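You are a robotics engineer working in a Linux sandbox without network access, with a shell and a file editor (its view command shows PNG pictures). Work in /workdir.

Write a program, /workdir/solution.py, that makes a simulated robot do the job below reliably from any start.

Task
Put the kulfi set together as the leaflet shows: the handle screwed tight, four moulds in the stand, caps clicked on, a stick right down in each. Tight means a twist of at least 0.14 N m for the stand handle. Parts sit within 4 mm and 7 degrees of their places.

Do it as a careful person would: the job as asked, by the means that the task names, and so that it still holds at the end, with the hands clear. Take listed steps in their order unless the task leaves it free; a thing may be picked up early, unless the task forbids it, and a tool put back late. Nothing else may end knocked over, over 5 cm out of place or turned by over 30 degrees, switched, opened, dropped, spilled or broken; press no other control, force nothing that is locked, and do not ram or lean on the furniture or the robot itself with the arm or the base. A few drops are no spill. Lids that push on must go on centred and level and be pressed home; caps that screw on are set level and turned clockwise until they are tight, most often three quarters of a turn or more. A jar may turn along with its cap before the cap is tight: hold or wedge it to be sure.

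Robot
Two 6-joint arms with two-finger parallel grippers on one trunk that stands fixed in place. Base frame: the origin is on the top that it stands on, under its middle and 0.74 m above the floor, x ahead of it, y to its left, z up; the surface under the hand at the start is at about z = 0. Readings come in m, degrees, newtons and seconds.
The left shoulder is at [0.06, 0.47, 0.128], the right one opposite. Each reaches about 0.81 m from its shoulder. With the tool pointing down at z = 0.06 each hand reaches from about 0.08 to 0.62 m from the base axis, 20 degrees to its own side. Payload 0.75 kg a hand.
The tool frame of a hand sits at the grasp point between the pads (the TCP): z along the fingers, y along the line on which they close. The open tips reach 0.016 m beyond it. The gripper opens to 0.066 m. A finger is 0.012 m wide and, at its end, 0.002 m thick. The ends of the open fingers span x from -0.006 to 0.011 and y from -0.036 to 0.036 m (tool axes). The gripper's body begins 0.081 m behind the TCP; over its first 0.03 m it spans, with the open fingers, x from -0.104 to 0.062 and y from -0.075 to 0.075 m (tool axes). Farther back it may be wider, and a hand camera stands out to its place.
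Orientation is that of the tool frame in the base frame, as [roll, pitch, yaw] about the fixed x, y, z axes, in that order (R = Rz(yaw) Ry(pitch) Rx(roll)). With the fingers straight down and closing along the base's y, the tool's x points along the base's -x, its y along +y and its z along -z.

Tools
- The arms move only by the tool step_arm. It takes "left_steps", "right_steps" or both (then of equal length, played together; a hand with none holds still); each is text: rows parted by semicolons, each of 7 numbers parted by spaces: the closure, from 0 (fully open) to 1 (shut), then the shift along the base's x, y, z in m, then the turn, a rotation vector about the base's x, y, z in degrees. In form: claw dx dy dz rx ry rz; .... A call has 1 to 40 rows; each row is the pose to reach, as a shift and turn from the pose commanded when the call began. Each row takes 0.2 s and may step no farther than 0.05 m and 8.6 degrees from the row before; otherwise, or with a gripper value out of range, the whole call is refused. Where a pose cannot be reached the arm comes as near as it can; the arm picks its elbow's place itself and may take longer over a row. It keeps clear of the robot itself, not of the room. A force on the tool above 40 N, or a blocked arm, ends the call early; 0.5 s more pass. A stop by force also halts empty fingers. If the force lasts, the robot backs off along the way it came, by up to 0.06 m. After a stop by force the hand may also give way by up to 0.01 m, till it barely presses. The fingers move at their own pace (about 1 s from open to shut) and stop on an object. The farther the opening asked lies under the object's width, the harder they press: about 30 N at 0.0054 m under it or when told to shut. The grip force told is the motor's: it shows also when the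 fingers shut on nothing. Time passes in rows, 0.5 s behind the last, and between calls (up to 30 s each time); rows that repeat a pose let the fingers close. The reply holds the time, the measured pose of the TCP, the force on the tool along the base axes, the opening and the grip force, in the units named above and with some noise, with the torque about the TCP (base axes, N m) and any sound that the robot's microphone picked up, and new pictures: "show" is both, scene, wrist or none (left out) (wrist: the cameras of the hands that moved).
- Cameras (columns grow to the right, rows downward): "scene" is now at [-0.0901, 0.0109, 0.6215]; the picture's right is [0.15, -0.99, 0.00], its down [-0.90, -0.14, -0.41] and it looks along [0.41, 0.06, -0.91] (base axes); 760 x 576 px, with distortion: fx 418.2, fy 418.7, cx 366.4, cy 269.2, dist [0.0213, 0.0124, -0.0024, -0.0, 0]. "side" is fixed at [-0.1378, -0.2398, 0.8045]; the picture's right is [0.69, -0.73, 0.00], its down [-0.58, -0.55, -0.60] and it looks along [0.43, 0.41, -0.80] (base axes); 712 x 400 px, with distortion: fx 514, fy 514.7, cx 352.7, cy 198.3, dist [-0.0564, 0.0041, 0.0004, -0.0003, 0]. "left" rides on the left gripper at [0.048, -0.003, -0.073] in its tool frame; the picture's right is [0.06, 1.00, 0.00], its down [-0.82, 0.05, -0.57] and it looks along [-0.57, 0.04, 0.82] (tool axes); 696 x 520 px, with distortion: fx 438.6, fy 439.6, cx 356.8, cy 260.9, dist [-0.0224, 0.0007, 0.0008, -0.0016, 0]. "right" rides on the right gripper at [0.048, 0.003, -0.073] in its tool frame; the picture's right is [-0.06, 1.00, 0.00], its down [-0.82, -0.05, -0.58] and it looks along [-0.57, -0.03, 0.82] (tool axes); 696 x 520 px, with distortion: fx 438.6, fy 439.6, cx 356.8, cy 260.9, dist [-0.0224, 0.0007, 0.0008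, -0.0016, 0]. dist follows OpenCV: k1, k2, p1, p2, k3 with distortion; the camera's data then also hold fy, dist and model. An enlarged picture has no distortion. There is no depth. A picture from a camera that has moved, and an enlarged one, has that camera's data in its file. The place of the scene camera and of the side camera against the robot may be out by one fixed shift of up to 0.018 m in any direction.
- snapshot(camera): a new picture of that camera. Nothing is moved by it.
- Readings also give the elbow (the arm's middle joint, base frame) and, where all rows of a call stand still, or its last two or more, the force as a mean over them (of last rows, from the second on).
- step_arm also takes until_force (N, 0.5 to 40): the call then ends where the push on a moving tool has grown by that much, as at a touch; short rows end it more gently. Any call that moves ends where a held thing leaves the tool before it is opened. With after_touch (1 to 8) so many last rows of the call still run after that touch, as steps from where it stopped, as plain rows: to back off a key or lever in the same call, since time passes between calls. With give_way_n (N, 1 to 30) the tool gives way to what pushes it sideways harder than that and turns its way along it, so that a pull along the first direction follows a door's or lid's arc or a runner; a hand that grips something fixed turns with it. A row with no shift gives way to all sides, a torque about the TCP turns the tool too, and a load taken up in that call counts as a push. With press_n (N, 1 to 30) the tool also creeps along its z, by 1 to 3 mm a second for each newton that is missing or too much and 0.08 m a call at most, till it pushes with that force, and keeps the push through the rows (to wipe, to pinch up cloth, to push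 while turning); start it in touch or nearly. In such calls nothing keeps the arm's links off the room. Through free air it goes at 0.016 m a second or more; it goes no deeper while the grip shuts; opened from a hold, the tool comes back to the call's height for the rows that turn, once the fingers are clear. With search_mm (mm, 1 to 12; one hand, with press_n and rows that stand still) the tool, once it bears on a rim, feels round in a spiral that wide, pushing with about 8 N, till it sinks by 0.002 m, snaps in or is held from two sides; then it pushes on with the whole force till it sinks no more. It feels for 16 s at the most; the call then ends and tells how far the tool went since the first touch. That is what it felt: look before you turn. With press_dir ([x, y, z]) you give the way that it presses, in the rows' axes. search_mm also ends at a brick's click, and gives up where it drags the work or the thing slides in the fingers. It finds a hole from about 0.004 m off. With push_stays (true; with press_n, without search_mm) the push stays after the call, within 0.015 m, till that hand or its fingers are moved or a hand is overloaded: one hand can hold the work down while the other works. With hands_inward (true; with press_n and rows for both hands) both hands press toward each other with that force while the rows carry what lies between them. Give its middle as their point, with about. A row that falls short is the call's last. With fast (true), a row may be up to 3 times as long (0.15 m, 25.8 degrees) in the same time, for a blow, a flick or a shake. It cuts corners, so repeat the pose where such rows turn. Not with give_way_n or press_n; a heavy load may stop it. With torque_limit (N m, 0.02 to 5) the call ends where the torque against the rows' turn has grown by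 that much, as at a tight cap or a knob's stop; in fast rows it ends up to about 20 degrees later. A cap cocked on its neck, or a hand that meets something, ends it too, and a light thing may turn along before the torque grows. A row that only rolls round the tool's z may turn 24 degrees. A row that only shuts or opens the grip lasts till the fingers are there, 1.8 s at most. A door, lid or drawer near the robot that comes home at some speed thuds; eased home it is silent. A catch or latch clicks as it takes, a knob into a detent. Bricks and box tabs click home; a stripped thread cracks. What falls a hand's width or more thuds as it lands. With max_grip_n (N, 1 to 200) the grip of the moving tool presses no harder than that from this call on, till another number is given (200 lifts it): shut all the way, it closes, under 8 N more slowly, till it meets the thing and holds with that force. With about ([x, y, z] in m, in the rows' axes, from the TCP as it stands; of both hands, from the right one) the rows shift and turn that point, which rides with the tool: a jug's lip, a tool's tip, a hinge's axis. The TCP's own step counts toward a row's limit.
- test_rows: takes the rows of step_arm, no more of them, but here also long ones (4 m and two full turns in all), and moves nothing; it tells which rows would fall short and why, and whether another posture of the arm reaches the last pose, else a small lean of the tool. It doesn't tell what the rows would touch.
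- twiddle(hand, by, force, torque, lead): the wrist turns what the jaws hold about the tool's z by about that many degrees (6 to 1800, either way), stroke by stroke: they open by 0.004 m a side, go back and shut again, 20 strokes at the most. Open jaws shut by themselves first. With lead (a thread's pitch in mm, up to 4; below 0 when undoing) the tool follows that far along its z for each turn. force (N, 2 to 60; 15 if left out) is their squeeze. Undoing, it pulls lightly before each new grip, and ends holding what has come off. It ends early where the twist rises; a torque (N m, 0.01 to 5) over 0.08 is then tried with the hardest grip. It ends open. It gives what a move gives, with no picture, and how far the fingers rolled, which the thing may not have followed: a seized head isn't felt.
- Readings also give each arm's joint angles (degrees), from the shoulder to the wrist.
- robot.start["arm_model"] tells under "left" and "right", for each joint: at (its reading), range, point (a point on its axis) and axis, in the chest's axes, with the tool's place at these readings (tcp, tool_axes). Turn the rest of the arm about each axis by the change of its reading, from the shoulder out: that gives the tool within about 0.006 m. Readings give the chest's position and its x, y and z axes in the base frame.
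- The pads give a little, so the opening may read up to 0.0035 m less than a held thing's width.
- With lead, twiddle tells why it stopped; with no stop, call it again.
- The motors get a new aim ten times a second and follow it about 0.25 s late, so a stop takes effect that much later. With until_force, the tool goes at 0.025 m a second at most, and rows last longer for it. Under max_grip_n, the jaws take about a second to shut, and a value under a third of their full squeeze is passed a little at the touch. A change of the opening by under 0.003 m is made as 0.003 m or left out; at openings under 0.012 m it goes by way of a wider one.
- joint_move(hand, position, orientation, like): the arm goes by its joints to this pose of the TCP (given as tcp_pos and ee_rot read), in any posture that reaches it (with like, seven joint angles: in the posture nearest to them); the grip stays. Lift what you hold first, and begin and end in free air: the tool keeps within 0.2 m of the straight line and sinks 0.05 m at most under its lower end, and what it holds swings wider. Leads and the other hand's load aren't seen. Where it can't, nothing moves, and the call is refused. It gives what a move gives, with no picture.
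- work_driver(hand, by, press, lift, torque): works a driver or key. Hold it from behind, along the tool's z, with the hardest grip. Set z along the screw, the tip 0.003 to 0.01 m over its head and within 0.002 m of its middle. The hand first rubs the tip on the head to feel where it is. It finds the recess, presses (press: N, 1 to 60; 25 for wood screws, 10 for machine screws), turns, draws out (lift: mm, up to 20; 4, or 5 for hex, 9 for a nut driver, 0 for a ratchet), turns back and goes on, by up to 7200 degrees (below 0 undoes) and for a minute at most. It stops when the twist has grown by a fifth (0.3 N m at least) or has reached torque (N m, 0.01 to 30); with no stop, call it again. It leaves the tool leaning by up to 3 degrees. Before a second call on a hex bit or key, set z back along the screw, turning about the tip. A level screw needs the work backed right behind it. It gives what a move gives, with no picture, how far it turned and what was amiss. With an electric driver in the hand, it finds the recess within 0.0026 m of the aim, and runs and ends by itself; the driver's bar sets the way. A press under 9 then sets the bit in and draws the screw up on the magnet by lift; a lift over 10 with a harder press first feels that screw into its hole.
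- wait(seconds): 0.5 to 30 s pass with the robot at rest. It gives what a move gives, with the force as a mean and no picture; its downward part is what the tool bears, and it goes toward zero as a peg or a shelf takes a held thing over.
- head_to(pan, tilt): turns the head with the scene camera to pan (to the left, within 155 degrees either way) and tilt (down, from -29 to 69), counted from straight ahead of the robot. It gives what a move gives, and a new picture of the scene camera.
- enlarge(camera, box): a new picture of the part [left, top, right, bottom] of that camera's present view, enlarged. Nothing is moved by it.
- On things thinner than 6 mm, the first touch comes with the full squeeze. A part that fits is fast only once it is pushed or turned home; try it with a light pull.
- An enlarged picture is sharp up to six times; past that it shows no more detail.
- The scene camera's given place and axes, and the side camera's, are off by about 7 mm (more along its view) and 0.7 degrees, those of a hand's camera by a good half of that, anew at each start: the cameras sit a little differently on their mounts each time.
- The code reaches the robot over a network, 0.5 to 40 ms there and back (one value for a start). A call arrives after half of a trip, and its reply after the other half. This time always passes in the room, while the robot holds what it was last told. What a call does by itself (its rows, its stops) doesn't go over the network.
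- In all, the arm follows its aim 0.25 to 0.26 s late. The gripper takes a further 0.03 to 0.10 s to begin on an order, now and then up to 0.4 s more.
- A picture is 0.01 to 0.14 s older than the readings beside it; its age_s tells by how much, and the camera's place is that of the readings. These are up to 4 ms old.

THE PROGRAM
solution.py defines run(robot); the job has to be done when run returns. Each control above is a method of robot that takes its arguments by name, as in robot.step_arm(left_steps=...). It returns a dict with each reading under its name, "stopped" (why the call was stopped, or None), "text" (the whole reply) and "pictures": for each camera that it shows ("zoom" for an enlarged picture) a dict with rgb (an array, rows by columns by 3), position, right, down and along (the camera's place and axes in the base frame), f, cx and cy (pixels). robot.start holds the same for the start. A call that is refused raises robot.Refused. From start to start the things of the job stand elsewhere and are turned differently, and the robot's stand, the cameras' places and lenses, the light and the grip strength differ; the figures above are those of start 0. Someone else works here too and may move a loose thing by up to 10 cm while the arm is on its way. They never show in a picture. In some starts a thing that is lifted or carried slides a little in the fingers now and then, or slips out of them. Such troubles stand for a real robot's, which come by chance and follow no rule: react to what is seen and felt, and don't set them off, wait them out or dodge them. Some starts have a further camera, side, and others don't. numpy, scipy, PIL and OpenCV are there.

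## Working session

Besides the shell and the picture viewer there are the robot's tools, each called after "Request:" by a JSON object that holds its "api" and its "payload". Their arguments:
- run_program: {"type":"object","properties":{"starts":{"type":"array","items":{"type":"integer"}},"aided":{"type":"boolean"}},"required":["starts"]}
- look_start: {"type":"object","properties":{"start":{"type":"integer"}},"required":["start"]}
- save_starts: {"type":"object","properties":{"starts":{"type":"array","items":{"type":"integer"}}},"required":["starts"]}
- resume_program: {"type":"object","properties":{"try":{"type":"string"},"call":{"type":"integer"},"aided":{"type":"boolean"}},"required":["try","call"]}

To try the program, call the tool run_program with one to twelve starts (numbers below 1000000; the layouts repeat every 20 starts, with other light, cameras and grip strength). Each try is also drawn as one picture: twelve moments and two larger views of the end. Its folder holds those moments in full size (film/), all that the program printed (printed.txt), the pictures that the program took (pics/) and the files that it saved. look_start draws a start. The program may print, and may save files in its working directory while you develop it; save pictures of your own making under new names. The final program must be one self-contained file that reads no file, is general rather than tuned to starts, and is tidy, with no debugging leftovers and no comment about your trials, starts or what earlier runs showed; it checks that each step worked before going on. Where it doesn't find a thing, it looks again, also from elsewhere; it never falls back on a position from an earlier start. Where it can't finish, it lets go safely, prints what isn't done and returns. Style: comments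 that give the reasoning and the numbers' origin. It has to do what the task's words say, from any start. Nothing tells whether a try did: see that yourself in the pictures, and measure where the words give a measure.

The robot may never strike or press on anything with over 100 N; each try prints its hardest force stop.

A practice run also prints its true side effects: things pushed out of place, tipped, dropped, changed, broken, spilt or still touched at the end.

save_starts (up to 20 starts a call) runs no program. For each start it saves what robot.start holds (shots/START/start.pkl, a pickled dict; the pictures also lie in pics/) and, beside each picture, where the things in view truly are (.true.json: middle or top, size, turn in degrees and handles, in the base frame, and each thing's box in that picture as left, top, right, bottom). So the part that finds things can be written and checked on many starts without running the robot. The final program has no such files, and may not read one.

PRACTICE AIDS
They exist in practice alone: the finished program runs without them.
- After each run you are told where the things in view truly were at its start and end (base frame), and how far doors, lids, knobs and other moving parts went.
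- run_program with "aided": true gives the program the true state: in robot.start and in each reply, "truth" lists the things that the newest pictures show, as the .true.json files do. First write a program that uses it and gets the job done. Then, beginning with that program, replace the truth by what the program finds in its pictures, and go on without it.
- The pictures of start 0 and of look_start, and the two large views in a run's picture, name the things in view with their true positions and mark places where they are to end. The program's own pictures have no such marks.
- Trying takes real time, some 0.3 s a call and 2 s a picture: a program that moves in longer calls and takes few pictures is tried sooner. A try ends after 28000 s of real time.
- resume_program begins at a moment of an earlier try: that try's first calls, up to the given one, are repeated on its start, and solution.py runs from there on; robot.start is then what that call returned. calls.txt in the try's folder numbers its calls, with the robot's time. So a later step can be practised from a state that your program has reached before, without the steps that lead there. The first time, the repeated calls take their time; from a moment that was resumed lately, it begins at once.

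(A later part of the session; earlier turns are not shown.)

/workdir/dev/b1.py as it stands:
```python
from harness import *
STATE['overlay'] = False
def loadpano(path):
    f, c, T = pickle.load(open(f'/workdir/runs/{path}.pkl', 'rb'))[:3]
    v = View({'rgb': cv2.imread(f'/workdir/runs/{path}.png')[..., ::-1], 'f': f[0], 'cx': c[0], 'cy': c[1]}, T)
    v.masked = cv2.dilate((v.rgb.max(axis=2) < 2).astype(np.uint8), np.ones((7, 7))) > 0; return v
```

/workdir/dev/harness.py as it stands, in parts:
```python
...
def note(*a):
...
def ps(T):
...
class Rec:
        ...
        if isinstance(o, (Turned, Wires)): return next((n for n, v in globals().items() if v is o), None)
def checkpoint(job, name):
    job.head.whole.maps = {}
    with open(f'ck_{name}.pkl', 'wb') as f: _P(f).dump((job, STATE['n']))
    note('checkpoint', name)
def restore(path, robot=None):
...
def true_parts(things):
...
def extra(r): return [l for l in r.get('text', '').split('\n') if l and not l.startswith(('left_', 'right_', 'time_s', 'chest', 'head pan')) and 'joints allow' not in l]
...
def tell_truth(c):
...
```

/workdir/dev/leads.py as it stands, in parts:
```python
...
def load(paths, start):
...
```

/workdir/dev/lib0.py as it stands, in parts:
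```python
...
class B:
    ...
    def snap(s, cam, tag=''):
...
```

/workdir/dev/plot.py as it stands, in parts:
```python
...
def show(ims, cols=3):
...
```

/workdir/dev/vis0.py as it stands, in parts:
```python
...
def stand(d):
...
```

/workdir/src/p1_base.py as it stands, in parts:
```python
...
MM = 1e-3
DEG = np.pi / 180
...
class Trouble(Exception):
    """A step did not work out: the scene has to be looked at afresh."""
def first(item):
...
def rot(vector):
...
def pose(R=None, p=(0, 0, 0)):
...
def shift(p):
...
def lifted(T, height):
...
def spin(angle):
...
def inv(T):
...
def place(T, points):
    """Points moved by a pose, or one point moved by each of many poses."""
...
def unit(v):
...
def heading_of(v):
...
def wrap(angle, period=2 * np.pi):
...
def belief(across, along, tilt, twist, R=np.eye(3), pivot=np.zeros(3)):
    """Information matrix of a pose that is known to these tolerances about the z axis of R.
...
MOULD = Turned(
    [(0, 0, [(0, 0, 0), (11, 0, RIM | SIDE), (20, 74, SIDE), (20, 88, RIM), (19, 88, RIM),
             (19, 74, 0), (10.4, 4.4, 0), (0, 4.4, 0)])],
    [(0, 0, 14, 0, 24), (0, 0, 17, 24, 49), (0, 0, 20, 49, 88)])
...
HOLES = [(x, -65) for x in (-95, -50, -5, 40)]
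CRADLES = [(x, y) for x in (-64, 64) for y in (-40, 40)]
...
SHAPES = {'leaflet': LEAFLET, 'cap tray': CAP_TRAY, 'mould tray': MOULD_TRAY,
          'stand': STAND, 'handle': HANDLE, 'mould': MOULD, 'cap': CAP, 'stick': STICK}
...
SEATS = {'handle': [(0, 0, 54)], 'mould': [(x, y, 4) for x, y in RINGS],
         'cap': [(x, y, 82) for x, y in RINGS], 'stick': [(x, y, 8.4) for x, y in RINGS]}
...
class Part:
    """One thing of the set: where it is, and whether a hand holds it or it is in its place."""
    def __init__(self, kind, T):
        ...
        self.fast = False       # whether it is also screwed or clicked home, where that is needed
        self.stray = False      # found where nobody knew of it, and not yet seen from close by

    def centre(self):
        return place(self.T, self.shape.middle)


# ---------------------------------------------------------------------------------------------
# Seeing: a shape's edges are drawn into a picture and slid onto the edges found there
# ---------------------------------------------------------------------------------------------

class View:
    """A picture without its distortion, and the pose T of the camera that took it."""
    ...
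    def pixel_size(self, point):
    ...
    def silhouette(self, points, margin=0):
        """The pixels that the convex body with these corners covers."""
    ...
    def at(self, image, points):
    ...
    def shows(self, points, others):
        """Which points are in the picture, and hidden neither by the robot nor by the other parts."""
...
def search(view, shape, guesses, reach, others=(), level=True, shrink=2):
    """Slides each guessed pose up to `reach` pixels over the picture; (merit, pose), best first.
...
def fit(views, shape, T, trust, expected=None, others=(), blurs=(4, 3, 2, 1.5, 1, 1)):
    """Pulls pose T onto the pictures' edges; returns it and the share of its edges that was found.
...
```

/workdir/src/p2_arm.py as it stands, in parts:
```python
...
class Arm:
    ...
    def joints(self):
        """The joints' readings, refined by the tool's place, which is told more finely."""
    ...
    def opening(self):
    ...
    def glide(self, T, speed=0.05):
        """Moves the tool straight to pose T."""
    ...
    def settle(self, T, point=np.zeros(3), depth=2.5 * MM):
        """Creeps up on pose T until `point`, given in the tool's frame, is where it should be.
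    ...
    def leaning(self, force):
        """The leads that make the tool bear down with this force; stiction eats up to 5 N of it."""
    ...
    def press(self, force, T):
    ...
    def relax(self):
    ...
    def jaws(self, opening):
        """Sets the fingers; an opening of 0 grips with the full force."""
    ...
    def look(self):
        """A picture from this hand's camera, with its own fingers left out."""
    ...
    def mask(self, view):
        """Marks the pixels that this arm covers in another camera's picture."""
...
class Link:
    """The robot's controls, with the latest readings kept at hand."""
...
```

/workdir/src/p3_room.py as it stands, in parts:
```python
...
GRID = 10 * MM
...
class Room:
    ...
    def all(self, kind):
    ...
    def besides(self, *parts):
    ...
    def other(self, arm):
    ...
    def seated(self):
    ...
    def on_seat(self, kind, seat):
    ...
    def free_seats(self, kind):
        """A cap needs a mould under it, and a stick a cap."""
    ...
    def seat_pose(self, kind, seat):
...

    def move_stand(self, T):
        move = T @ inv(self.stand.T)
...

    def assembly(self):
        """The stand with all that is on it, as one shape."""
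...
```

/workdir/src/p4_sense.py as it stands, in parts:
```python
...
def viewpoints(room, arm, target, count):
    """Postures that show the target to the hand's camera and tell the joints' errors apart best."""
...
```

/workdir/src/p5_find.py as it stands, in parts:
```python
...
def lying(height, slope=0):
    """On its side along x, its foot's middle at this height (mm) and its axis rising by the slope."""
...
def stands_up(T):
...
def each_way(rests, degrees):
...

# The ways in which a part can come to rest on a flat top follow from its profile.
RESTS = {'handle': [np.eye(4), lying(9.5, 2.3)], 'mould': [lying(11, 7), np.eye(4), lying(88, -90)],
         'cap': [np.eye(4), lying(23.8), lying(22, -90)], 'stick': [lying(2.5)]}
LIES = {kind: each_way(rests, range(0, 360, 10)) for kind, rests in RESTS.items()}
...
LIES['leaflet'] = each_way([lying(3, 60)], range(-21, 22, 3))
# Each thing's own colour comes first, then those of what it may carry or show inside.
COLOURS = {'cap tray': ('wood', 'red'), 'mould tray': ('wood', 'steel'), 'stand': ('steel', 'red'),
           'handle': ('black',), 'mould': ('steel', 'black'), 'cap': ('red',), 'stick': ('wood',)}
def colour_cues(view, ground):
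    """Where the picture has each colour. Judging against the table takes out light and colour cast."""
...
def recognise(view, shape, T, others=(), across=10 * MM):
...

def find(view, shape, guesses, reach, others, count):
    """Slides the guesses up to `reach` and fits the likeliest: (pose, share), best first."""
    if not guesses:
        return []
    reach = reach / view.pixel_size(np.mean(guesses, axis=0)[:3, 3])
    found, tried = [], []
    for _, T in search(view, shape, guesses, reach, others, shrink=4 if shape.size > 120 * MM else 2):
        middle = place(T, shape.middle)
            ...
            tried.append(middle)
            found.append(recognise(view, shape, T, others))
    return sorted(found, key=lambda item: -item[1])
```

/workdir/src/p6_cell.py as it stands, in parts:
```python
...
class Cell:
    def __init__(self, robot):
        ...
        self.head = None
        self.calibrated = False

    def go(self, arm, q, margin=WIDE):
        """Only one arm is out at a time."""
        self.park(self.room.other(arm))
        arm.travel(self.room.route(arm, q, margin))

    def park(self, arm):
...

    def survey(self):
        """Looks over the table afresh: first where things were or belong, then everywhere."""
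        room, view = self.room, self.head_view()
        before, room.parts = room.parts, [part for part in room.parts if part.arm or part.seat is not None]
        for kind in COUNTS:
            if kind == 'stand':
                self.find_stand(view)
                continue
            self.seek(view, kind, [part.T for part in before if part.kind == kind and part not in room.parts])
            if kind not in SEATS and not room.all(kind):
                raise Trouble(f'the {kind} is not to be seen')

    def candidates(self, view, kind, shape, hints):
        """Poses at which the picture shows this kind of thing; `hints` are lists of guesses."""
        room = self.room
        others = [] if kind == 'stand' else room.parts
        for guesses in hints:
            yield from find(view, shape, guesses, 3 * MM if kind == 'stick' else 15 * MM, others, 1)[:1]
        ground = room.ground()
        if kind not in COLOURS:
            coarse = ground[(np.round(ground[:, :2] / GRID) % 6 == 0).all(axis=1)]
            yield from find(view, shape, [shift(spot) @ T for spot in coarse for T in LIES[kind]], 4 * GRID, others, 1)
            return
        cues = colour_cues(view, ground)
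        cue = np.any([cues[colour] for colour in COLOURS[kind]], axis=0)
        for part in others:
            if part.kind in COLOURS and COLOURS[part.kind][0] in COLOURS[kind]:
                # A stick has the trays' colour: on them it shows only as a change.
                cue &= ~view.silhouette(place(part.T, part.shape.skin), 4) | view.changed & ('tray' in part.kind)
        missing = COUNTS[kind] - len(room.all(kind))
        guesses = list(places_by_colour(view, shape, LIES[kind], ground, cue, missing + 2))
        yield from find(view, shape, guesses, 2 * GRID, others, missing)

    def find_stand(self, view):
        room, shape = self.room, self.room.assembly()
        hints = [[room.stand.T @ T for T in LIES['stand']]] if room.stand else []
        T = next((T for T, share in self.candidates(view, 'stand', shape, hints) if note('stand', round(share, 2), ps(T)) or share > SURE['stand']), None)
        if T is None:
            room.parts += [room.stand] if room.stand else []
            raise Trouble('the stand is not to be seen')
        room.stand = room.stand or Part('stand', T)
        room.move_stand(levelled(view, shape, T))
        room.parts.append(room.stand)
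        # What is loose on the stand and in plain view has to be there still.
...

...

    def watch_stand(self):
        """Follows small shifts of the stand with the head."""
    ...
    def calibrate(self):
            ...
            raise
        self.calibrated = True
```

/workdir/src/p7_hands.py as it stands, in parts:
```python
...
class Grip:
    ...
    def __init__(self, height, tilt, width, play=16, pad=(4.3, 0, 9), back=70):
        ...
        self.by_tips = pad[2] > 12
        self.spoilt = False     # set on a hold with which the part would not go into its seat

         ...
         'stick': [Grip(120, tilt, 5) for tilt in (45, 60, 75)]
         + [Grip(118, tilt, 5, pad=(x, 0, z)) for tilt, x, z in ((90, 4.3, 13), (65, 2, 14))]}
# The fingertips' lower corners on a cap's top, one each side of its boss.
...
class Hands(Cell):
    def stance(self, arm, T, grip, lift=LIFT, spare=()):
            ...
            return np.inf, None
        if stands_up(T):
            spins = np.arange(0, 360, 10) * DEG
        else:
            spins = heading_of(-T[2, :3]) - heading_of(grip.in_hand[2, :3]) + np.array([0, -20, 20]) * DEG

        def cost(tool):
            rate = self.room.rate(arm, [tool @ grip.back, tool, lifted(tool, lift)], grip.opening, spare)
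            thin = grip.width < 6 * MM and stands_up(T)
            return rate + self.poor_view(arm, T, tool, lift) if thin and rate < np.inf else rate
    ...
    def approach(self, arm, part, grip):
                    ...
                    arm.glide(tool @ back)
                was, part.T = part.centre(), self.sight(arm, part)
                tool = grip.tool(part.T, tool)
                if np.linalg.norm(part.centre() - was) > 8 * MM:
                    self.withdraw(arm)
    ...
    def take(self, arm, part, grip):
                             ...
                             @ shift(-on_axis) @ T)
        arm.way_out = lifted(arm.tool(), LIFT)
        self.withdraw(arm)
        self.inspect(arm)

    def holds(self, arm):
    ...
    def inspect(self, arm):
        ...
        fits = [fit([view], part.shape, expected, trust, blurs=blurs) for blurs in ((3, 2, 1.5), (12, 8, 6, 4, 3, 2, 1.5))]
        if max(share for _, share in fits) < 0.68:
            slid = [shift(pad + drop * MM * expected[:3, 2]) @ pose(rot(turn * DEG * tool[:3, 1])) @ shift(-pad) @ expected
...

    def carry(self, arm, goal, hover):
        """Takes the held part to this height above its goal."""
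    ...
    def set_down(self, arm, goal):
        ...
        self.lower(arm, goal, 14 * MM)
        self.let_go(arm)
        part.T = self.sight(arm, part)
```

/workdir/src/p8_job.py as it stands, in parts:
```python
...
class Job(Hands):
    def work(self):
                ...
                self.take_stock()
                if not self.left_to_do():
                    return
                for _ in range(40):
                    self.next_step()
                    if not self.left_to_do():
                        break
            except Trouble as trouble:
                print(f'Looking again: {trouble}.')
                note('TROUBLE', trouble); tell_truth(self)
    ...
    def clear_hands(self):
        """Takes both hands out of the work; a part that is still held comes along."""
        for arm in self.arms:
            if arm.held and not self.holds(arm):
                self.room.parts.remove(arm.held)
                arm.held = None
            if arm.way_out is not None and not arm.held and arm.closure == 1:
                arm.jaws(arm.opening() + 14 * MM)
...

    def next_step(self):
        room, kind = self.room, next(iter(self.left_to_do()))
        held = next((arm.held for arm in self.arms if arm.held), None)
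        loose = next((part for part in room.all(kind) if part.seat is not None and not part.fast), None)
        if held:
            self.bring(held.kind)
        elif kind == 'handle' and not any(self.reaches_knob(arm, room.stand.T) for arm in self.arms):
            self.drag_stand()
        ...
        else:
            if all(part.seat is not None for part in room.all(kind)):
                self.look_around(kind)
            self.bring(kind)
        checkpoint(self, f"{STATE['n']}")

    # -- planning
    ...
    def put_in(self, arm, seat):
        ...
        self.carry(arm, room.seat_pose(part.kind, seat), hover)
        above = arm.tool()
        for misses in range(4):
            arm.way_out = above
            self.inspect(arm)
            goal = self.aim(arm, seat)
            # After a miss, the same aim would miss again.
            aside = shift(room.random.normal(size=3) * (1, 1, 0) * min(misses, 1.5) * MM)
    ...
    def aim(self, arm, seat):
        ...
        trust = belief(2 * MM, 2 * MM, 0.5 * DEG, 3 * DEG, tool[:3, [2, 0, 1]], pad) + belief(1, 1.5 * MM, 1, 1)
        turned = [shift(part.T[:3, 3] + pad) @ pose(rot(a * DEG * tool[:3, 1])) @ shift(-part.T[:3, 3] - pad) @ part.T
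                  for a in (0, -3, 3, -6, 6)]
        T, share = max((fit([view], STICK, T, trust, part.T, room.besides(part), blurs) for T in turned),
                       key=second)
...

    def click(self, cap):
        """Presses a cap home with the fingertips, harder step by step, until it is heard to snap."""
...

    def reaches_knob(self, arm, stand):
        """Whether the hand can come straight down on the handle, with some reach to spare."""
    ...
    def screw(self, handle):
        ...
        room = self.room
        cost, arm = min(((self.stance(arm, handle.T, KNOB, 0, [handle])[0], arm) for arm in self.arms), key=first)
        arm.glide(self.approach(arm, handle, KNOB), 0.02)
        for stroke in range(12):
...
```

```bash
cd /workdir && python3 - <<'F'
def sub(path, old, new, count=1):
    s = open(path).read(); assert s.count(old) >= 1, (path, old); open(path, 'w').write(s.replace(old, new, count))
def between(path, a, b, new):
    s = open(path).read(); i = s.index(a); j = s.index(b, i); open(path, 'w').write(s[:i] + new + s[j:])

sub('src/p5_find.py', """# The ways in which a part can come to rest on a flat top follow from its profile.
""", """def leaning(shape, slope):
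    \"\"\"With its lower end on the ground and its axis rising by the slope.\"\"\"
    return lifted(lying(0, slope), -place(lying(0, slope), shape.skin)[:, 2].min())


def turned_about(point, vector):
    return shift(point) @ pose(rot(vector)) @ shift(-point)


# The ways in which a part can come to rest on a flat top follow from its profile.
""")
sub('src/p5_find.py', """# Each thing's own colour""", """# A part that was dropped may also have come to lean on something.
LEANS = {kind: each_way([leaning(SHAPES[kind], slope) for slope in slopes], range(0, 360, step))
         for kind, slopes, step in (('handle', (-45, -20, 25, 50), 10), ('mould', (-45, -20, 30, 55), 12),
                                    ('cap', (-64, 35, 65), 30), ('stick', (15, 35, 60), 5))}
# Each thing's own colour""")
between('src/p5_find.py', "def find(view", "    found, tried", '''def find(view, shape, guesses, reach, others, count):
    """Slides the guesses up to `reach` and fits the likeliest: (pose, share), best first."""
    if not guesses:
        return []
    pixels = reach / view.pixel_size(np.mean(guesses, axis=0)[:3, 3])
''')
sub('src/p5_find.py', "search(view, shape, guesses, reach, others, shrink=4", "search(view, shape, guesses, pixels, others, shrink=4")
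sub('src/p5_find.py', """            found.append(recognise(view, shape, T, others))
    return sorted(found, key=lambda item: -item[1])""", """            found.append(recognise(view, shape, T, others, min(reach, 10 * MM)))
    return sorted(found, key=second, reverse=True)""")

sub('src/p1_base.py', "self.stray = False      # found where nobody knew of it, and not yet seen from close by",
    "self.stray = None       # until it has been seen from close by: the picture that showed it astray")
sub('src/p1_base.py', """        return place(self.T, self.shape.middle)
""", """        return place(self.T, self.shape.middle)

    def is_like(self, other):
        return (self.kind == other.kind and np.linalg.norm(self.centre() - other.centre()) < 8 * MM
                and abs(self.T[:3, 2] @ other.T[:3, 2]) > np.cos(12 * DEG))
""")

sub('src/p6_cell.py', """        self.calibrated = False

""", """        self.calibrated = False
        self.overview = None    # the head's latest picture of the whole table
        self.earlier = None     # the last such picture in which all things were accounted for
        self.homes = []         # the things as they were in it
        self.ghosts = []        # things that a picture seemed to show, and a closer one did not

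""")
between('src/p6_cell.py', "    def survey(self):", "    def watch_stand(self):", '''    def survey(self):
        """Looks over the table afresh: first where things were or belong, then everywhere."""
        room = self.room
        view = self.overview = self.head_view()
        if self.earlier is not None:
            # Ten grey levels are well above the grain, which the blur has taken down further.
            view.changed = np.abs(cv2.blur(view.rgb - self.earlier, (3, 3))).max(axis=2) > 10
        loose = [part for part in room.parts if not part.arm and part.seat is None]
        room.parts = room.besides(*loose)
        known = [part for part in loose if not part.stray and not any(map(part.is_like, self.homes))] + self.homes
        for kind in COUNTS:
            if kind == 'stand':
                self.find_stand(view)
                continue
            self.seek(view, kind, [part.T for part in known if part.kind == kind and part.seat is None])
            if kind not in SEATS and not room.all(kind):
                raise Trouble(f'the {kind} is not to be seen')
        if (self.calibrated and len(room.parts) == sum(COUNTS.values())
                and not any(part.stray or part.arm for part in room.parts)):
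            self.earlier, self.homes = view.rgb, [copy.copy(part) for part in room.parts]

    def candidates(self, view, kind, shape, hints):
        """Where the picture shows this kind of thing, the likeliest first; `hints` are lists of guesses."""
        others = [] if kind == 'stand' else self.room.parts
        reach = 3 * MM if kind == 'stick' else 15 * MM
        hinted = [found for guesses in hints for found in find(view, shape, guesses, reach, others, 1)[:1]]
        note('hinted', kind, [(round(share, 2), ps(T)) for T, share in hinted])
        yield from (T for T, share in sorted(hinted, key=second, reverse=True) if share > SURE[kind] + 0.08)
        found = hinted + self.search_all_over(view, kind, shape, others)
        note('searched', kind, [(round(share, 2), ps(T)) for T, share in found[len(hinted):][:6]])
        yield from (T for T, share in sorted(found, key=second, reverse=True) if share > SURE[kind])

    def search_all_over(self, view, kind, shape, others):
        ground = self.room.ground()
        if kind not in COLOURS:
            coarse = ground[(np.round(ground[:, :2] / GRID) % 6 == 0).all(axis=1)]
            return find(view, shape, [shift(spot) @ T for spot in coarse for T in LIES[kind]], 4 * GRID, others, 1)
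        cues = colour_cues(view, ground)
        cue = np.any([cues[colour] for colour in COLOURS[kind]], axis=0)
        # A stick has the trays' colour: on them it shows only as a change.
        by_change = kind in SEATS and view.changed is not None
        if by_change:
            cue &= view.changed
        for part in others:
            alike = part.kind in COLOURS and COLOURS[part.kind][0] in COLOURS[kind]
            if alike and not (by_change and part.kind not in SEATS):
                cue &= ~view.silhouette(place(part.T, part.shape.skin), 4)
        missing = max(1, COUNTS[kind] - len(self.room.all(kind)))
        rests = LIES[kind] + (LEANS.get(kind, []) if self.homes else [])
        guesses = list(places_by_colour(view, shape, rests, ground, cue, missing + 2))
        # What is mostly hidden has so few edges that they may all be found by chance.
        return [(T, share) for T, share in find(view, shape, guesses, 2 * GRID, others, missing)
                if view.shows(place(T, shape.skin), others).mean() > 0.35]

    def find_stand(self, view):
        room, shape = self.room, self.room.assembly()
        hints = [[room.stand.T @ T for T in LIES['stand']]] if room.stand else []
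        T = next(self.candidates(view, 'stand', shape, hints), None)
        if T is None:
            room.parts += [room.stand] if room.stand else []
            raise Trouble('the stand is not to be seen')
        room.stand = room.stand or Part('stand', T)
        T = levelled(view, shape, T)
        # The stand looks the same every quarter turn: its seats keep their numbers.
        turn = heading_of(T[:3, 0]) - heading_of(room.stand.T[:3, 0])
        room.move_stand(T @ spin(wrap(turn, np.pi / 2) - turn) if self.is_even() else T)
        room.parts.append(room.stand)
        # What is loose on the stand and in plain view has to be there still.
        for part in room.seated():
            if not part.fast and not (part.kind == 'mould' and room.on_seat('cap', part.seat)):
                T, share = recognise(view, part.shape, part.T, room.besides(part), 2 * MM)
                note('seated', part.kind, part.seat, round(share, 2), gs(part.T, T))
                if 0 < share < SURE[part.kind] - 0.1:
                    room.parts.remove(part)

    def seek(self, view, kind, last_seen=()):
        """Adds the things of this kind that the picture shows, until none is missing."""
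        room, shape = self.room, SHAPES[kind]
        if len(room.all(kind)) == COUNTS[kind]:
            return
        seats = {seat: room.seat_pose(kind, seat) for seat in room.free_seats(kind)} if kind in SEATS else {}
        hints = [*room.holders(kind), *last_seen, *seats.values()]
        for T in self.candidates(view, kind, shape, [[T] for T in hints]):
            part = Part(kind, levelled(view, shape, T) if 'tray' in kind else T)
            if any(np.linalg.norm(part.centre() - other.centre()) < 25 * MM for other in room.all(kind)):
                continue
            if kind in SEATS and self.homes:
                if any(map(part.is_like, self.ghosts)) or not self.is_borne_out(part):
                    note('rejected', kind, ps(T))
                    continue
                part.stray = None if any(part.is_like(Part(kind, hint)) for hint in hints) else view
            part.seat = next((seat for seat in seats if sits_on(T, seats[seat], shape)), None)
            note('seek', kind, ps(T), part.seat, 'stray' if part.stray else '')
            room.parts.append(part)
            if len(room.all(kind)) == COUNTS[kind]:
                return

    def is_borne_out(self, part):
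        """A part is where it was before, or else the head's picture has changed wherever it would show.

        That tells it from the trays' rims and from the drawings on the leaflet.
        """
        view, shape = self.overview, part.shape
        if view.changed is None or any(map(part.is_like, self.homes)):
            return True
        points = place(part.T, shape.middle + 0.7 * (shape.skin - shape.middle))
        shown = view.shows(points, self.room.parts)
        return shown.mean() < 0.3 or view.at(view.changed, points[shown]).mean() > 0.4

    def nearest_arm(self, point):
        return min(self.arms, key=lambda arm: np.linalg.norm(point - arm.shoulder))

    def look_around(self, kind):
        """Searches the table with the hands' cameras, first round the stand, which hides the most."""
        room = self.room
        spots = np.array(list(itertools.product((0.14, 0.31, 0.48), (-0.4, -0.2, 0, 0.2, 0.4), [0])))
        for spot in sorted(spots, key=lambda spot: np.linalg.norm(spot - room.stand.centre() - 0.06 * X)):
            arm = self.nearest_arm(spot)
            for q in viewpoints(room, arm, spot, 1):
                self.go(arm, q)
                self.seek(arm.look(), kind)
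            if any(part.seat is None for part in room.all(kind)):
                return
        self.earlier, self.ghosts = None, []    # it may have been ruled out wrongly
        raise Trouble(f'a {kind} is nowhere to be seen')

    def examine(self, part):
        """A stray may lean on something in any way, so it is fitted freely to pictures from three sides."""
        room, shape, middle = self.room, part.shape, part.centre()
        arm, others, views = self.nearest_arm(middle), room.besides(part), [part.stray]
        for q in viewpoints(room, arm, middle, 2):
            self.go(arm, q)
            views.append(arm.look())
        # The first picture left open how far off the part is, and how it slopes towards that camera.
        ray = unit(middle - views[0].T[:3, 3])
        across = unit(np.cross(ray, part.T[:3, 2]))
        guesses = [shift(depth * MM * ray) @ turned_about(middle, slope * DEG * across) @ part.T
                   for depth in range(-60, 41, 10) for slope in range(-60, 61, 10)]
        guesses = [T for T in guesses if place(T, shape.skin)[:, 2].min() > -10 * MM]
        likeliest = [T for view in views[1:] for _, T in search(view, shape, guesses, 14, others, level=False)[:5]]
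        trust = belief(10 * MM, 10 * MM, 10 * DEG, 10 * DEG, pivot=middle - part.T[:3, 3])
        T, share = max((fit(views, shape, T, trust, others=others, blurs=(8, 6, 4, 3, 2, 1.5))
                        for T in [part.T, *likeliest]), key=second)
        note('examined', part.kind, round(share, 2), ps(part.T), ps(T), place(T, shape.middle)); tell_truth(self)
        if share < 0.55:
            self.ghosts.append(part)
            raise Trouble(f'what looked like a {part.kind} is none')
        part.T, part.stray = T, None

''')
sub('src/p6_cell.py', """        T = levelled(view, shape, T)
        # The stand looks the same every quarter turn: its seats keep their numbers.
        turn = heading_of(T[:3, 0]) - heading_of(room.stand.T[:3, 0])
        room.move_stand(T @ spin(wrap(turn, np.pi / 2) - turn) if self.is_even() else T)
""", """        room.move_stand(levelled(view, shape, T))
""")
sub('src/p6_cell.py', """        self.calibrated = True
""", """        self.calibrated = True
        room.parts = [stand]    # all else was placed by a camera that has now been moved
""")
sub('src/p3_room.py', """    def move_stand(self, T):""", """    def holders(self, kind):
        \"\"\"The poses that the trays' holes and cradles give to the parts in them.\"\"\"
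        if kind == 'stick':
            return [tray.T @ shift([x * MM, y * MM, 4 * MM]) for tray in self.all('cap tray') for x, y in HOLES]
        return [tray.T @ shift([x * MM, y * MM, 0]) @ lying(30) @ shift(-MOULD.middle)
                for tray in self.all('mould tray') for x, y in CRADLES if kind == 'mould']

    def move_stand(self, T):""")

# ---- p7
sub('src/p7_hands.py', """        if stands_up(T):
            spins = np.arange(0, 360, 10) * DEG
        else:
            spins = heading_of(-T[2, :3]) - heading_of(grip.in_hand[2, :3]) + np.array([0, -20, 20]) * DEG

        def cost(tool):
            rate = self.room.rate(arm, [tool @ grip.back, tool, lifted(tool, lift)], grip.opening, spare)
""", """        # A part that lies is taken from above, or nearly so.
        spins = np.arange(0, 360, 10) if abs(T[2, 2]) > 0.6 else np.array([0, -20, 20, -40, 40])
        spins = spins * DEG + (0 if stands_up(T) else heading_of(-T[2, :3]) - heading_of(grip.in_hand[2, :3]))

        def cost(tool):
            lowest = lifted(tool, 2.5 * MM * grip.by_tips)      # these fingertips are meant to touch down
            rate = self.room.rate(arm, [tool @ grip.back, lowest, lifted(tool, lift)], grip.opening, spare)
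""")
sub('src/p7_hands.py', """                was, part.T = part.centre(), self.sight(arm, part)
                tool = grip.tool(part.T, tool)
""", """                was = part.centre()
                try:
                    part.T = self.sight(arm, part)
                except Trouble:
                    self.ghosts.append(copy.copy(part))
                    raise
                tool = grip.tool(part.T, tool)
""")
sub('src/p7_hands.py', """        arm.way_out = lifted(arm.tool(), LIFT)
        self.withdraw(arm)
        self.inspect(arm)
""", """        gripped = arm.tool()
        arm.way_out = lifted(gripped, LIFT)
        self.withdraw(arm)
        self.inspect(arm)
        if part.grip.spoilt:
            arm.glide(gripped, 0.03)
            self.let_go(arm)
            raise Trouble(f'the {part.kind} cannot be made out in the fingers')
""")
between('src/p7_hands.py', "        if max(share for _, share in fits) < 0.68:", "    def carry(", '''        # If it is not plainly there, it is sought near by, and then as far off as the pads can hold it.
        for enough, drops, turns in ((0.68, (-14, -7, 0, 7), (-14, 0, 14)),
                                     (0.58, range(-28, 15, 7), range(-70, 71, 14))):
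            if max(fits, key=second)[1] < enough:
                slid = [shift(drop * MM * expected[:3, 2]) @ expected for drop in drops]
                slid = [turned_about(pad, turn * DEG * tool[:3, 1]) @ T for T in slid for turn in turns]
                tried = [fit([view], part.shape, T, trust, blurs=(8, 6, 4, 3, 2, 1.5)) for T in slid]
                fits += [(T, share - 0.05) for T, share in tried]
        T, share = max(fits, key=second)
        note('in hand', part.kind, round(share, 2), gs(part.grip.in_hand, inv(tool) @ T), arm.opening())
        part.grip.spoilt |= share < 0.45
        part.T = expected if share < 0.45 else T
        part.grip.in_hand = inv(tool) @ part.T

''')
sub('src/p7_hands.py', """         + [Grip(118, tilt, 5, pad=(x, 0, z)) for tilt, x, z in ((90, 4.3, 13), (65, 2, 14))]}""",
 """         + [Grip(height, tilt, 5, play=11, pad=(x, 0, z)) for height, tilt, x, z in (
             (118, 90, 4.3, 13), (118, 65, 2, 14), (90, 90, 4.3, 13), (67, 90, 4.3, 13))]}""")
sub('src/p7_hands.py', "self.spoilt = False     # set on a hold with which the part would not go into its seat",
    "self.spoilt = False     # set on a hold that is no good for putting the part into its seat")

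# ---- p8
sub('src/p8_job.py', """                if not self.left_to_do():
                    return
                for _ in range(40):
                    self.next_step()
                    if not self.left_to_do():
                        break
""", """                if not self.left_to_do():
                    return
                kind = next(iter(self.left_to_do()))
                for _ in range(24):
                    self.next_step(kind)
                    if kind not in self.left_to_do():
                        break
""")
sub('src/p8_job.py', """    def next_step(self):
        room, kind = self.room, next(iter(self.left_to_do()))
        held = next((arm.held for arm in self.arms if arm.held), None)
        loose = next((part for part in room.all(kind) if part.seat is not None and not part.fast), None)
        if held:
            self.bring(held.kind)
""", """    def next_step(self, kind):
        room = self.room
        held = next((arm.held for arm in self.arms if arm.held), None)
        stray = next((part for part in room.parts if part.stray), None)
        loose = next((part for part in room.all(kind) if part.seat is not None and not part.fast), None)
        if held:
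            self.bring(held.kind)
        elif stray:
            self.examine(stray)
""")
sub('src/p8_job.py', """        else:
            if all(part.seat is not None for part in room.all(kind)):
                self.look_around(kind)
            self.bring(kind)
""", """        elif all(part.seat is not None for part in room.all(kind)):
            self.look_around(kind)
        else:
            self.bring(kind)
""")
sub('src/p8_job.py', """        above = arm.tool()
        for misses in range(4):
            arm.way_out = above
            self.inspect(arm)
            goal = self.aim(arm, seat)
""", """        above, snaps = arm.tool(), self.link.snaps
        for misses in range(4):
            arm.way_out = above
            self.inspect(arm)
            if part.grip.spoilt:
                raise Trouble(f'the {part.kind} cannot be made out in the fingers')
            goal = self.aim(arm, seat)
""")
sub('src/p8_job.py', """        self.let_go(arm)
        part.T = self.sight(arm, part)
        note('placed', gs(goal, part.T))
        if not sits_on(part.T, goal, part.shape):
            raise Trouble(f'the {part.kind} sits askew')
        part.seat, part.T = seat, room.seat_pose(part.kind, seat)
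""", """        self.let_go(arm)
        # Now and then a cap snaps home as it is set down, and then it needs no other check.
        part.fast = part.kind == 'cap' and self.link.snaps > snaps
        if not part.fast:
            part.T = self.sight(arm, part)
            note('placed', gs(goal, part.T))
            if not sits_on(part.T, goal, part.shape):
                raise Trouble(f'the {part.kind} sits askew')
        part.seat, part.T = seat, room.seat_pose(part.kind, seat)
""")
sub('src/p8_job.py', """        turned = [shift(part.T[:3, 3] + pad) @ pose(rot(a * DEG * tool[:3, 1])) @ shift(-part.T[:3, 3] - pad) @ part.T
                  for a in (0, -3, 3, -6, 6)]
""", """        turned = [turned_about(part.T[:3, 3] + pad, a * DEG * tool[:3, 1]) @ part.T for a in (0, -3, 3, -6, 6)]
""")
between('src/p8_job.py', "    def click(self, cap):", "    def reaches_knob(", '''    def best_hold(self, part, grips):
        cost, arm, grip = min(((self.stance(arm, part.T, grip, spare=[part])[0], arm, grip)
                               for arm in self.arms for grip in grips), key=first)
        if cost == np.inf:
            raise Trouble(f'no hand can get at the {part.kind}')
        return arm, grip

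    def click(self, cap):
        """Presses a cap home with the fingertips, harder step by step, until it is heard to snap."""
        arm, grip = self.best_hold(cap, PRESSES)
        snaps = self.link.snaps
        tool = self.approach(arm, cap, grip)
        arm.glide(lifted(tool, 4 * MM), 0.02)
        arm.settle(lifted(tool, 4 * MM), grip.pad)
        for force in range(12, 37, 4):
            reply = arm.press(force, tool)
            note('press', force, gs(tool, arm.tool()), reply['stopped'], extra(reply), reply[arm.side + '_contact_force'])
            if self.link.snaps > snaps or reply['stopped'] or tool[2, 3] - arm.tool()[2, 3] > 9 * MM:
                break
        cap.fast = self.link.snaps > snaps
        arm.relax()
        self.withdraw(arm)
        if self.link.snaps > snaps:
            cap.fast, cap.T = True, self.room.seat_pose('cap', cap.seat)
        else:
            self.pull(cap)

    def pull(self, cap):
        """Lifts a cap that was not heard to snap. If its mould comes along, it is fast and goes back."""
        room, seat = self.room, cap.seat
        mould, home = room.on_seat('mould', seat), room.seat_pose('cap', seat)
        arm, grip = self.best_hold(cap, GRIPS['cap'])
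        self.take(arm, cap, grip)
        view, others = arm.look(), room.besides(mould)
        stays, comes = (recognise(view, MOULD, T, others, 2 * MM)[1] for T in (mould.T, cap.T @ inv(home) @ mould.T))
        note('pull', round(stays, 2), round(comes, 2))
        if comes > stays:
            self.lower(arm, home, LIFT - 5 * MM)
            self.let_go(arm)
            cap.seat, cap.fast, cap.T = seat, True, home

''')
sub('src/p8_job.py', """        cost, arm = min(((self.stance(arm, handle.T, KNOB, 0, [handle])[0], arm) for arm in self.arms), key=first)
""", """        arm = min(self.arms, key=lambda arm: self.stance(arm, handle.T, KNOB, 0, [handle])[0])
""")
F
grep -n "wrap(" src/*.py
```

```text
src/p1_base.py:92:def wrap(angle, period=2 * np.pi):
```

```bash
cd /workdir && python3 - <<'F'
def sub(path, old, new, count=1):
    s = open(path).read(); assert s.count(old) >= 1, (path, old); open(path, 'w').write(s.replace(old, new, count))
sub('src/p1_base.py', """def wrap(angle, period=2 * np.pi):
    return (angle + period / 2) % period - period / 2


""", "")
sub('src/p8_job.py', """        for arm in self.arms:
            if arm.held and not self.holds(arm):
""", """        for arm in self.arms:
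            if arm.held:
                arm.jaws(0)     # if the part is gone, the fingers now shut
            if arm.held and not self.holds(arm):
""")
sub('src/p8_job.py', """        cap.fast = self.link.snaps > snaps
        arm.relax()
""", """        arm.relax()
""")
sub('dev/harness.py', """def checkpoint(job, name):
    job.head.whole.maps = {}
""", """def _vstate(v): return {**v.__dict__, 'maps': {}, 'rgb': v.rgb.clip(0, 255).astype(np.uint8)}
def _vset(v, d): v.__dict__.update(d); v.rgb = v.rgb.astype(np.float32)
View.__getstate__, View.__setstate__ = _vstate, _vset
def checkpoint(job, name):
    if job.earlier is not None and job.earlier.dtype != np.uint8: job.earlier = job.earlier.clip(0, 255).round().astype(np.uint8)
""")
F
cat >> dev/harness.py <<'F'

def drill(job, kind, count, seed, deaf=False):
    """lets parts of this kind fall on their way"""
    rng = np.random.default_rng(seed); left = [count, deaf, False]
    _travel, _carry, _call = Arm.travel, Hands.carry, Link.call
    def fall(arm):
        left[0] -= 1; left[2] = False; note('DROP', kind, ps(arm.tool() @ arm.held.grip.in_hand))
        arm.jaws(min(OPEN, arm.held.grip.width + 8 * MM)); arm.jaws(0); raise Trouble('drill')
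    def carry(s, arm, goal, hover):
        if arm.held.kind == kind and left[0] > 0 and rng.random() < 0.75:
            if rng.random() < 0.3: fall(arm)
            left[2] = True
        _carry(s, arm, goal, hover)
    def travel(arm, corners, *a, **k):
        if not (left[2] and arm.held): return _travel(arm, corners, *a, **k)
        u = rng.uniform(0.05, 1) * len(corners); i = int(u); way = [arm.joints(), *corners]
        _travel(arm, [*corners[:i], way[i] + (u - i) * (way[i + 1] - way[i])]); fall(arm)
    def call(s, *a, **k):
        n = s.snaps; r = _call(s, *a, **k)
        if left[1] and s.snaps > n: s.snaps = n; left[1] = False; note('DEAF')
        return r
    Arm.travel, Hands.carry, Link.call = travel, carry, call
F
cat > dev/drill.sh <<'F'
#!/bin/bash
cat > /workdir/solution.py <<G
import sys; sys.path.insert(0,'/workdir/dev')
from harness import *
def run(robot):
    job = Job(Rec(robot)); n = int(os.getcwd().split('start')[-1].split('/')[0])
    kind = ['handle', 'mould', 'cap', 'stick'][n % 4]
    drill(job, kind, 2, n, kind == 'handle')
    job.work()
G
F
chmod +x dev/drill.sh; grep -n "'runs' in" dev/harness.py; cd dev; (timeout 400 python3 mock.py 0 &  timeout 400 python3 t1.py 022_start103/pano66 | cut -c1-250; wait)
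```

```text
6:LOG = open('log.txt', 'w') if 'runs' in os.getcwd() or os.environ.get('DEVLOG') else open(os.devnull, 'w')
[0 0s] hinted leaflet []
[0 0s] searched leaflet [(np.float64(0.77), '(480.3,-85.1,6.6) z(28.5,-0.6,0.87)'), (np.float64(0.77), '(480.5,-84.7,6.5) z(28.6,-0.6,0.87)'), (np.float64(0.77), '(480.5,-84.8,6.5) z(28.6,-0.6,0.87)'), (np.float64(0.77), '(480.3,-85.1,6.6) z(28.5,-0.
[0 0s] seek leaflet (480.3,-85.1,6.6) z(28.5,-0.6,0.87) None 
[0 0s] hinted cap tray []
[0 0s] searched cap tray [(np.float64(0.76), '(314.2,-164.6,-1.5) z(0.6,0.2,1.00)'), (np.float64(0.76), '(314.2,-164.6,-1.6) z(0.5,0.1,1.00)'), (np.float64(0.75), '(314.7,-164.8,-2.3) z(0.4,-0.2,1.00)'), (np.float64(0.69), '(308.4,-163.2,1.3) z(-0.2,
[0 0s] seek cap tray (314.2,-164.6,-1.5) z(0.6,0.2,1.00) None 
[0 0s] hinted mould tray []
[0 0s] searched mould tray [(np.float64(0.76), '(313.2,286.8,-1.1) z(0.3,-0.0,1.00)'), (np.float64(0.76), '(313.2,286.8,-1.0) z(0.4,-0.0,1.00)'), (np.float64(0.74), '(315.2,287.9,-4.7) z(-0.3,0.1,1.00)'), (np.float64(0.66), '(310.4,285.5,-0.9) z(-0.5
[0 0s] seek mould tray (313.2,286.8,-1.1) z(0.3,-0.0,1.00) None 
[0 0s] hinted stand []
[0 0s] searched stand [(np.float64(0.78), '(304.5,70.2,-0.2) z(0.0,0.1,1.00)'), (np.float64(0.78), '(304.5,70.1,-0.2) z(0.0,0.1,1.00)'), (np.float64(0.78), '(304.5,70.1,-0.2) z(0.0,0.1,1.00)'), (np.float64(0.78), '(304.6,70.1,-0.3) z(0.0,0.1,1.00)'),
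[0 0s] hinted handle [(np.float64(0.33), '(298.6,75.4,53.8) z(0.4,-1.9,1.00)')]
[0 0s] searched handle [(np.float64(0.72), '(413.1,-229.0,3.3) z(-0.1,-0.2,1.00)'), (np.float64(0.72), '(413.0,-229.0,3.4) z(-0.1,-0.2,1.00)'), (np.float64(0.66), '(407.3,-226.4,9.8) z(52.4,-23.0,0.03)'), (np.float64(0.5), '(460.2,-171.4,9.8) z(23.2,
[0 0s] seek handle (413.1,-229.0,3.3) z(-0.1,-0.2,1.00) None 
[0 0s] hinted mould [(np.float64(0.77), '(205.5,245.9,29.2) z(57.3,0.3,-0.00)'), (np.float64(0.73), '(205.1,326.0,29.4) z(57.3,0.2,-0.00)'), (np.float64(0.77), '(333.8,246.4,29.2) z(57.3,0.3,0.00)'), (np.float64(0.75), '(333.4,326.6,29.2) z(57.3,0.2,
[0 0s] seek mould (333.8,246.4,29.2) z(57.3,0.3,0.00) None 
[0 0s] seek mould (205.5,245.9,29.2) z(57.3,0.3,-0.00) None 
[0 0s] seek mould (333.4,326.6,29.2) z(57.3,0.2,0.00) None 
[0 0s] seek mould (205.1,326.0,29.4) z(57.3,0.2,-0.00) None 
[0 0s] hinted cap []
[0 0s] searched cap [(np.float64(0.78), '(220.8,-94.4,4.5) z(-0.8,0.4,1.00)'), (np.float64(0.77), '(283.0,-149.1,4.3) z(-1.1,0.6,1.00)'), (np.float64(0.76), '(344.5,-93.8,4.7) z(-1.4,0.2,1.00)'), (np.float64(0.75), '(407.0,-148.7,4.2) z(-1.4,0.3,1.00
[0 0s] seek cap (220.8,-94.4,4.5) z(-0.8,0.4,1.00) None 
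[0 0s] seek cap (283.0,-149.1,4.3) z(-1.1,0.6,1.00) None 
[0 0s] seek cap (344.5,-93.8,4.7) z(-1.4,0.2,1.00) None 
[0 0s] seek cap (407.0,-148.7,4.2) z(-1.4,0.3,1.00) None 
[0 0s] hinted stick [(np.float64(0.69), '(219.1,-229.2,4.0) z(-0.1,-0.2,1.00)'), (np.float64(0.72), '(264.3,-229.3,4.3) z(-0.7,-1.3,1.00)'), (np.float64(0.67), '(306.9,-227.7,3.7) z(-0.7,-0.7,1.00)'), (np.float64(0.69), '(356.0,-229.7,3.1) z(-0.6,0.0
[0 0s] searched stick [(np.float64(0.66), '(339.4,-278.0,5.9) z(57.3,0.2,0.01)'), (np.float64(0.34), '(494.6,-304.1,1.3) z(-38.9,42.1,0.01)'), (np.float64(0.33), '(474.9,-275.4,2.9) z(-17.8,54.4,0.00)'), (np.float64(0.33), '(521.2,-252.2,2.9) z(-36.1
[0 0s] seek stick (264.3,-229.3,4.3) z(-0.7,-1.3,1.00) None 
[0 0s] seek stick (356.0,-229.7,3.1) z(-0.6,0.0,1.00) None 
[0 0s] seek stick (219.1,-229.2,4.0) z(-0.1,-0.2,1.00) None 
[0 0s] seek stick (306.9,-227.7,3.7) z(-0.7,-0.7,1.00) None 
022_start103/pano66 9.0 {'leaflet': 1, 'cap tray': 1, 'mould tray': 1, 'stand': 1, 'handle': 1, 'mould': 4, 'cap': 4, 'stick': 4} []
0 [0.31 0.11] 83s cpu 652s 358 h6.7R45>T h0.4L0>0 m2.5L60>1 m2.5L75>2 m8.0L90>T m0.9R45>3 m8.9L60>T m1.1R45>0 c2.1L20>1 c2.1R35>3 c2.2L20>2 c2.8R50>0 s0.6R45>3 s0.9R60>0 s1.0L45>1 s1.1L45>2
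```

```bash
cd /workdir/dev && cat > h1.py <<'F'
from b1 import *
from collections import defaultdict
S = defaultdict(list)
for run in sorted(glob.glob('/workdir/runs/022_*') + glob.glob('/workdir/runs/019_start2')):
    ns = sorted(int(f.split('truth')[-1][:-4]) for f in glob.glob(run + '/truth*.pkl'))
    if not ns: continue
    job0 = restore(f'{run}/ck_{ns[0]}.pkl')
    for n in [ns[0], *ns[1:][:1], *ns[2:][-1:]]:
        if not os.path.exists(f'{run}/pano{n-1}.png'): continue
        job = restore(f'{run}/ck_{n}.pkl'); room = job.room; v = loadpano(f'{os.path.basename(run)}/pano{n-1}')
        for a in job.arms: a.mask(v)
        truth = true_parts(pickle.load(open(f'{run}/truth{n}.pkl', 'rb')))
        for kind in SEATS:
            H = [('holder', T) for T in room.holders(kind)] + [('home', p.T) for p in job0.room.all(kind) if kind in ('cap', 'handle')]
            under = {'cap': 'mould', 'stick': 'cap'}.get(kind)
            H += [('seat', room.seat_pose(kind, s)) for s in range(len(SEATS[kind])) if not under or room.on_seat(under, s)]
            for name, T in H:
                P = Part(kind, T); there = any(t.kind == kind and np.linalg.norm(t.centre() - P.centre()) < .012 for t in truth)
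                others = [p for p in room.parts if not (p.kind == kind and np.linalg.norm(p.centre() - P.centre()) < .012)]
                f = find(v, SHAPES[kind], [T], 3 * MM if kind == 'stick' else 15 * MM, others, 1)
                S[kind, name, there].append(round(f[0][1] * 100) if f else 0)
for k in sorted(S): print(k, sorted(S[k]))
F
python3 h1.py
```

```text
('cap', 'home', False) [0, 0, 15, 15, 15, 17, 17, 17, 17, 17, 17, 18, 18, 18, 18, 19, 19, 20, 20, 20, 21, 21, 21, 21, 21, 23, 23, 23, 24, 24, 26, 26, 27, 27, 28, 29]
('cap', 'home', True) [74, 74, 75, 76, 76, 76, 76, 76, 76, 76, 76, 76, 76, 76, 76, 76, 76, 77, 77, 77, 77, 77, 77, 77, 77, 77, 77, 77, 78, 78, 78, 78, 78, 78, 78, 78, 79, 79, 79, 79, 80, 81, 81, 81]
('cap', 'seat', False) [27, 29, 32, 33, 35, 36, 37, 38, 39, 47, 49, 63]
('cap', 'seat', True) [73, 73, 74, 74, 74, 74, 75, 75, 75, 75, 75, 75, 76, 76, 76, 76, 76, 76, 77, 77, 77, 77, 78, 78, 78, 78, 79, 79, 79, 80]
('handle', 'home', False) [16, 17, 17, 17, 19, 26, 26, 29, 30, 32, 35, 36]
('handle', 'home', True) [72, 72, 72, 72, 72, 73, 73, 76]
('handle', 'seat', False) [24, 29, 31, 32, 32, 32, 33, 33]
('handle', 'seat', True) [66, 71, 72, 73, 75, 75, 75, 77, 77, 77, 77, 77]
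('mould', 'holder', False) [27, 29, 30, 32, 32, 33, 33, 34, 34, 34, 34, 35, 35, 35, 36, 36, 36, 36, 36, 36, 37, 37, 38, 38, 38, 38, 38, 38, 38, 39, 39, 39, 39, 39, 39, 41, 41, 42, 43, 43, 44, 44, 45, 45, 45, 47]
('mould', 'holder', True) [72, 73, 73, 73, 74, 74, 74, 75, 75, 75, 75, 75, 75, 76, 76, 76, 76, 77, 77, 77, 77, 77, 77, 77, 77, 77, 77, 77, 78, 78, 78, 78, 78, 80]
('mould', 'seat', False) [26, 27, 28, 29, 32, 33, 34, 35, 37, 37, 39, 39, 40, 40, 41, 43, 43, 43, 44, 45, 45, 45, 46, 48, 52, 54, 58, 63, 63, 64, 65, 67, 68, 69, 69, 69, 70]
('mould', 'seat', True) [0, 0, 0, 0, 19, 40, 57, 59, 59, 62, 63, 63, 64, 65, 65, 67, 67, 68, 68, 72, 72, 73, 73, 73, 75, 76, 76, 77, 78, 78, 78, 79, 79, 79, 79, 79, 80, 81, 81, 81, 81, 81, 82]
('stick', 'holder', False) [14, 20, 21, 21, 22, 22, 22, 23, 23, 25, 25, 25, 26, 28, 29, 29, 30, 30, 31, 31]
('stick', 'holder', True) [64, 65, 66, 66, 66, 67, 67, 67, 68, 68, 68, 68, 68, 68, 69, 69, 69, 69, 70, 70, 70, 70, 70, 70, 71, 71, 71, 72, 72, 72, 72, 72, 72, 72, 73, 73, 73, 73, 73, 73, 73, 73, 73, 73, 74, 74, 74, 74, 74, 75, 75, 75, 75, 75, 75, 76, 76, 76, 77, 79]
('stick', 'seat', False) [7, 10, 17, 18, 23, 31, 36, 41, 42, 44]
('stick', 'seat', True) [0, 74, 75, 75, 78, 79, 79, 79, 79, 79, 79, 80, 81, 81, 81, 81, 81, 81, 81, 82]
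```

```bash
cd /workdir/dev && sed -i 's/^                S\[kind, name, there\].*/&\n                if name == "seat" and f and (not there and f[0][1] > .55 or there and f[0][1] < .66 and not (kind == "mould" and len([p for p in room.all("cap") if p.seat is not None]))): print(run[-8:], n, kind, there, round(f[0][1], 2), gs(T, f[0][0]), len(room.seated()))/; $d' h1.py && python3 h1.py
```

```text
start101 437 cap False 0.63 [ 0.6 -9.7  0.6]mm [ 5.1 -3.  -0. ]deg 6
start103 67 mould False 0.68 [-18.8  -7.1  -0.4]mm [ 0.2 -2.4 -0.1]deg 0
start103 67 mould False 0.69 [-16.9  -3.   -0.4]mm [ 0.5 -2.3 -0. ]deg 0
start105 607 stick True 0.0 [-1.6 -2.9  0. ]mm [-0. -0. -0.]deg 13
start111 67 mould False 0.63 [ 5.7 -0.6 -1.7]mm [1.5 3.4 0. ]deg 0
start111 67 mould False 0.67 [-26.6  -0.3  -0.2]mm [-0.7 -1.5  0.1]deg 0
start113 67 mould False 0.64 [-24.2   3.6  -0.3]mm [ 1.7  0.1 -0. ]deg 0
start113 67 mould False 0.63 [-18.9  -4.2   1.5]mm [ 0.  -2.6  0. ]deg 0
start113 67 mould False 0.69 [-13.9  -2.4   0.9]mm [ 0.7 -2.5 -0. ]deg 0
start113 67 mould False 0.69 [-14.3   0.5   0.6]mm [-0.6 -3.3 -0. ]deg 0
start113 288 handle True 0.66 [ 0.  -0.1  0.2]mm [ 0. -0. -0.]deg 3
start113 288 mould False 0.7 [-13.3  -0.5   0.8]mm [-0.1 -2.1 -0. ]deg 3
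start113 288 mould False 0.65 [-17.   -0.4   0.7]mm [-0.6 -3.3  0. ]deg 3
start118 67 mould False 0.58 [ 8.6  1.9 -2.1]mm [ 0.1  2.3 -0.1]deg 0
```

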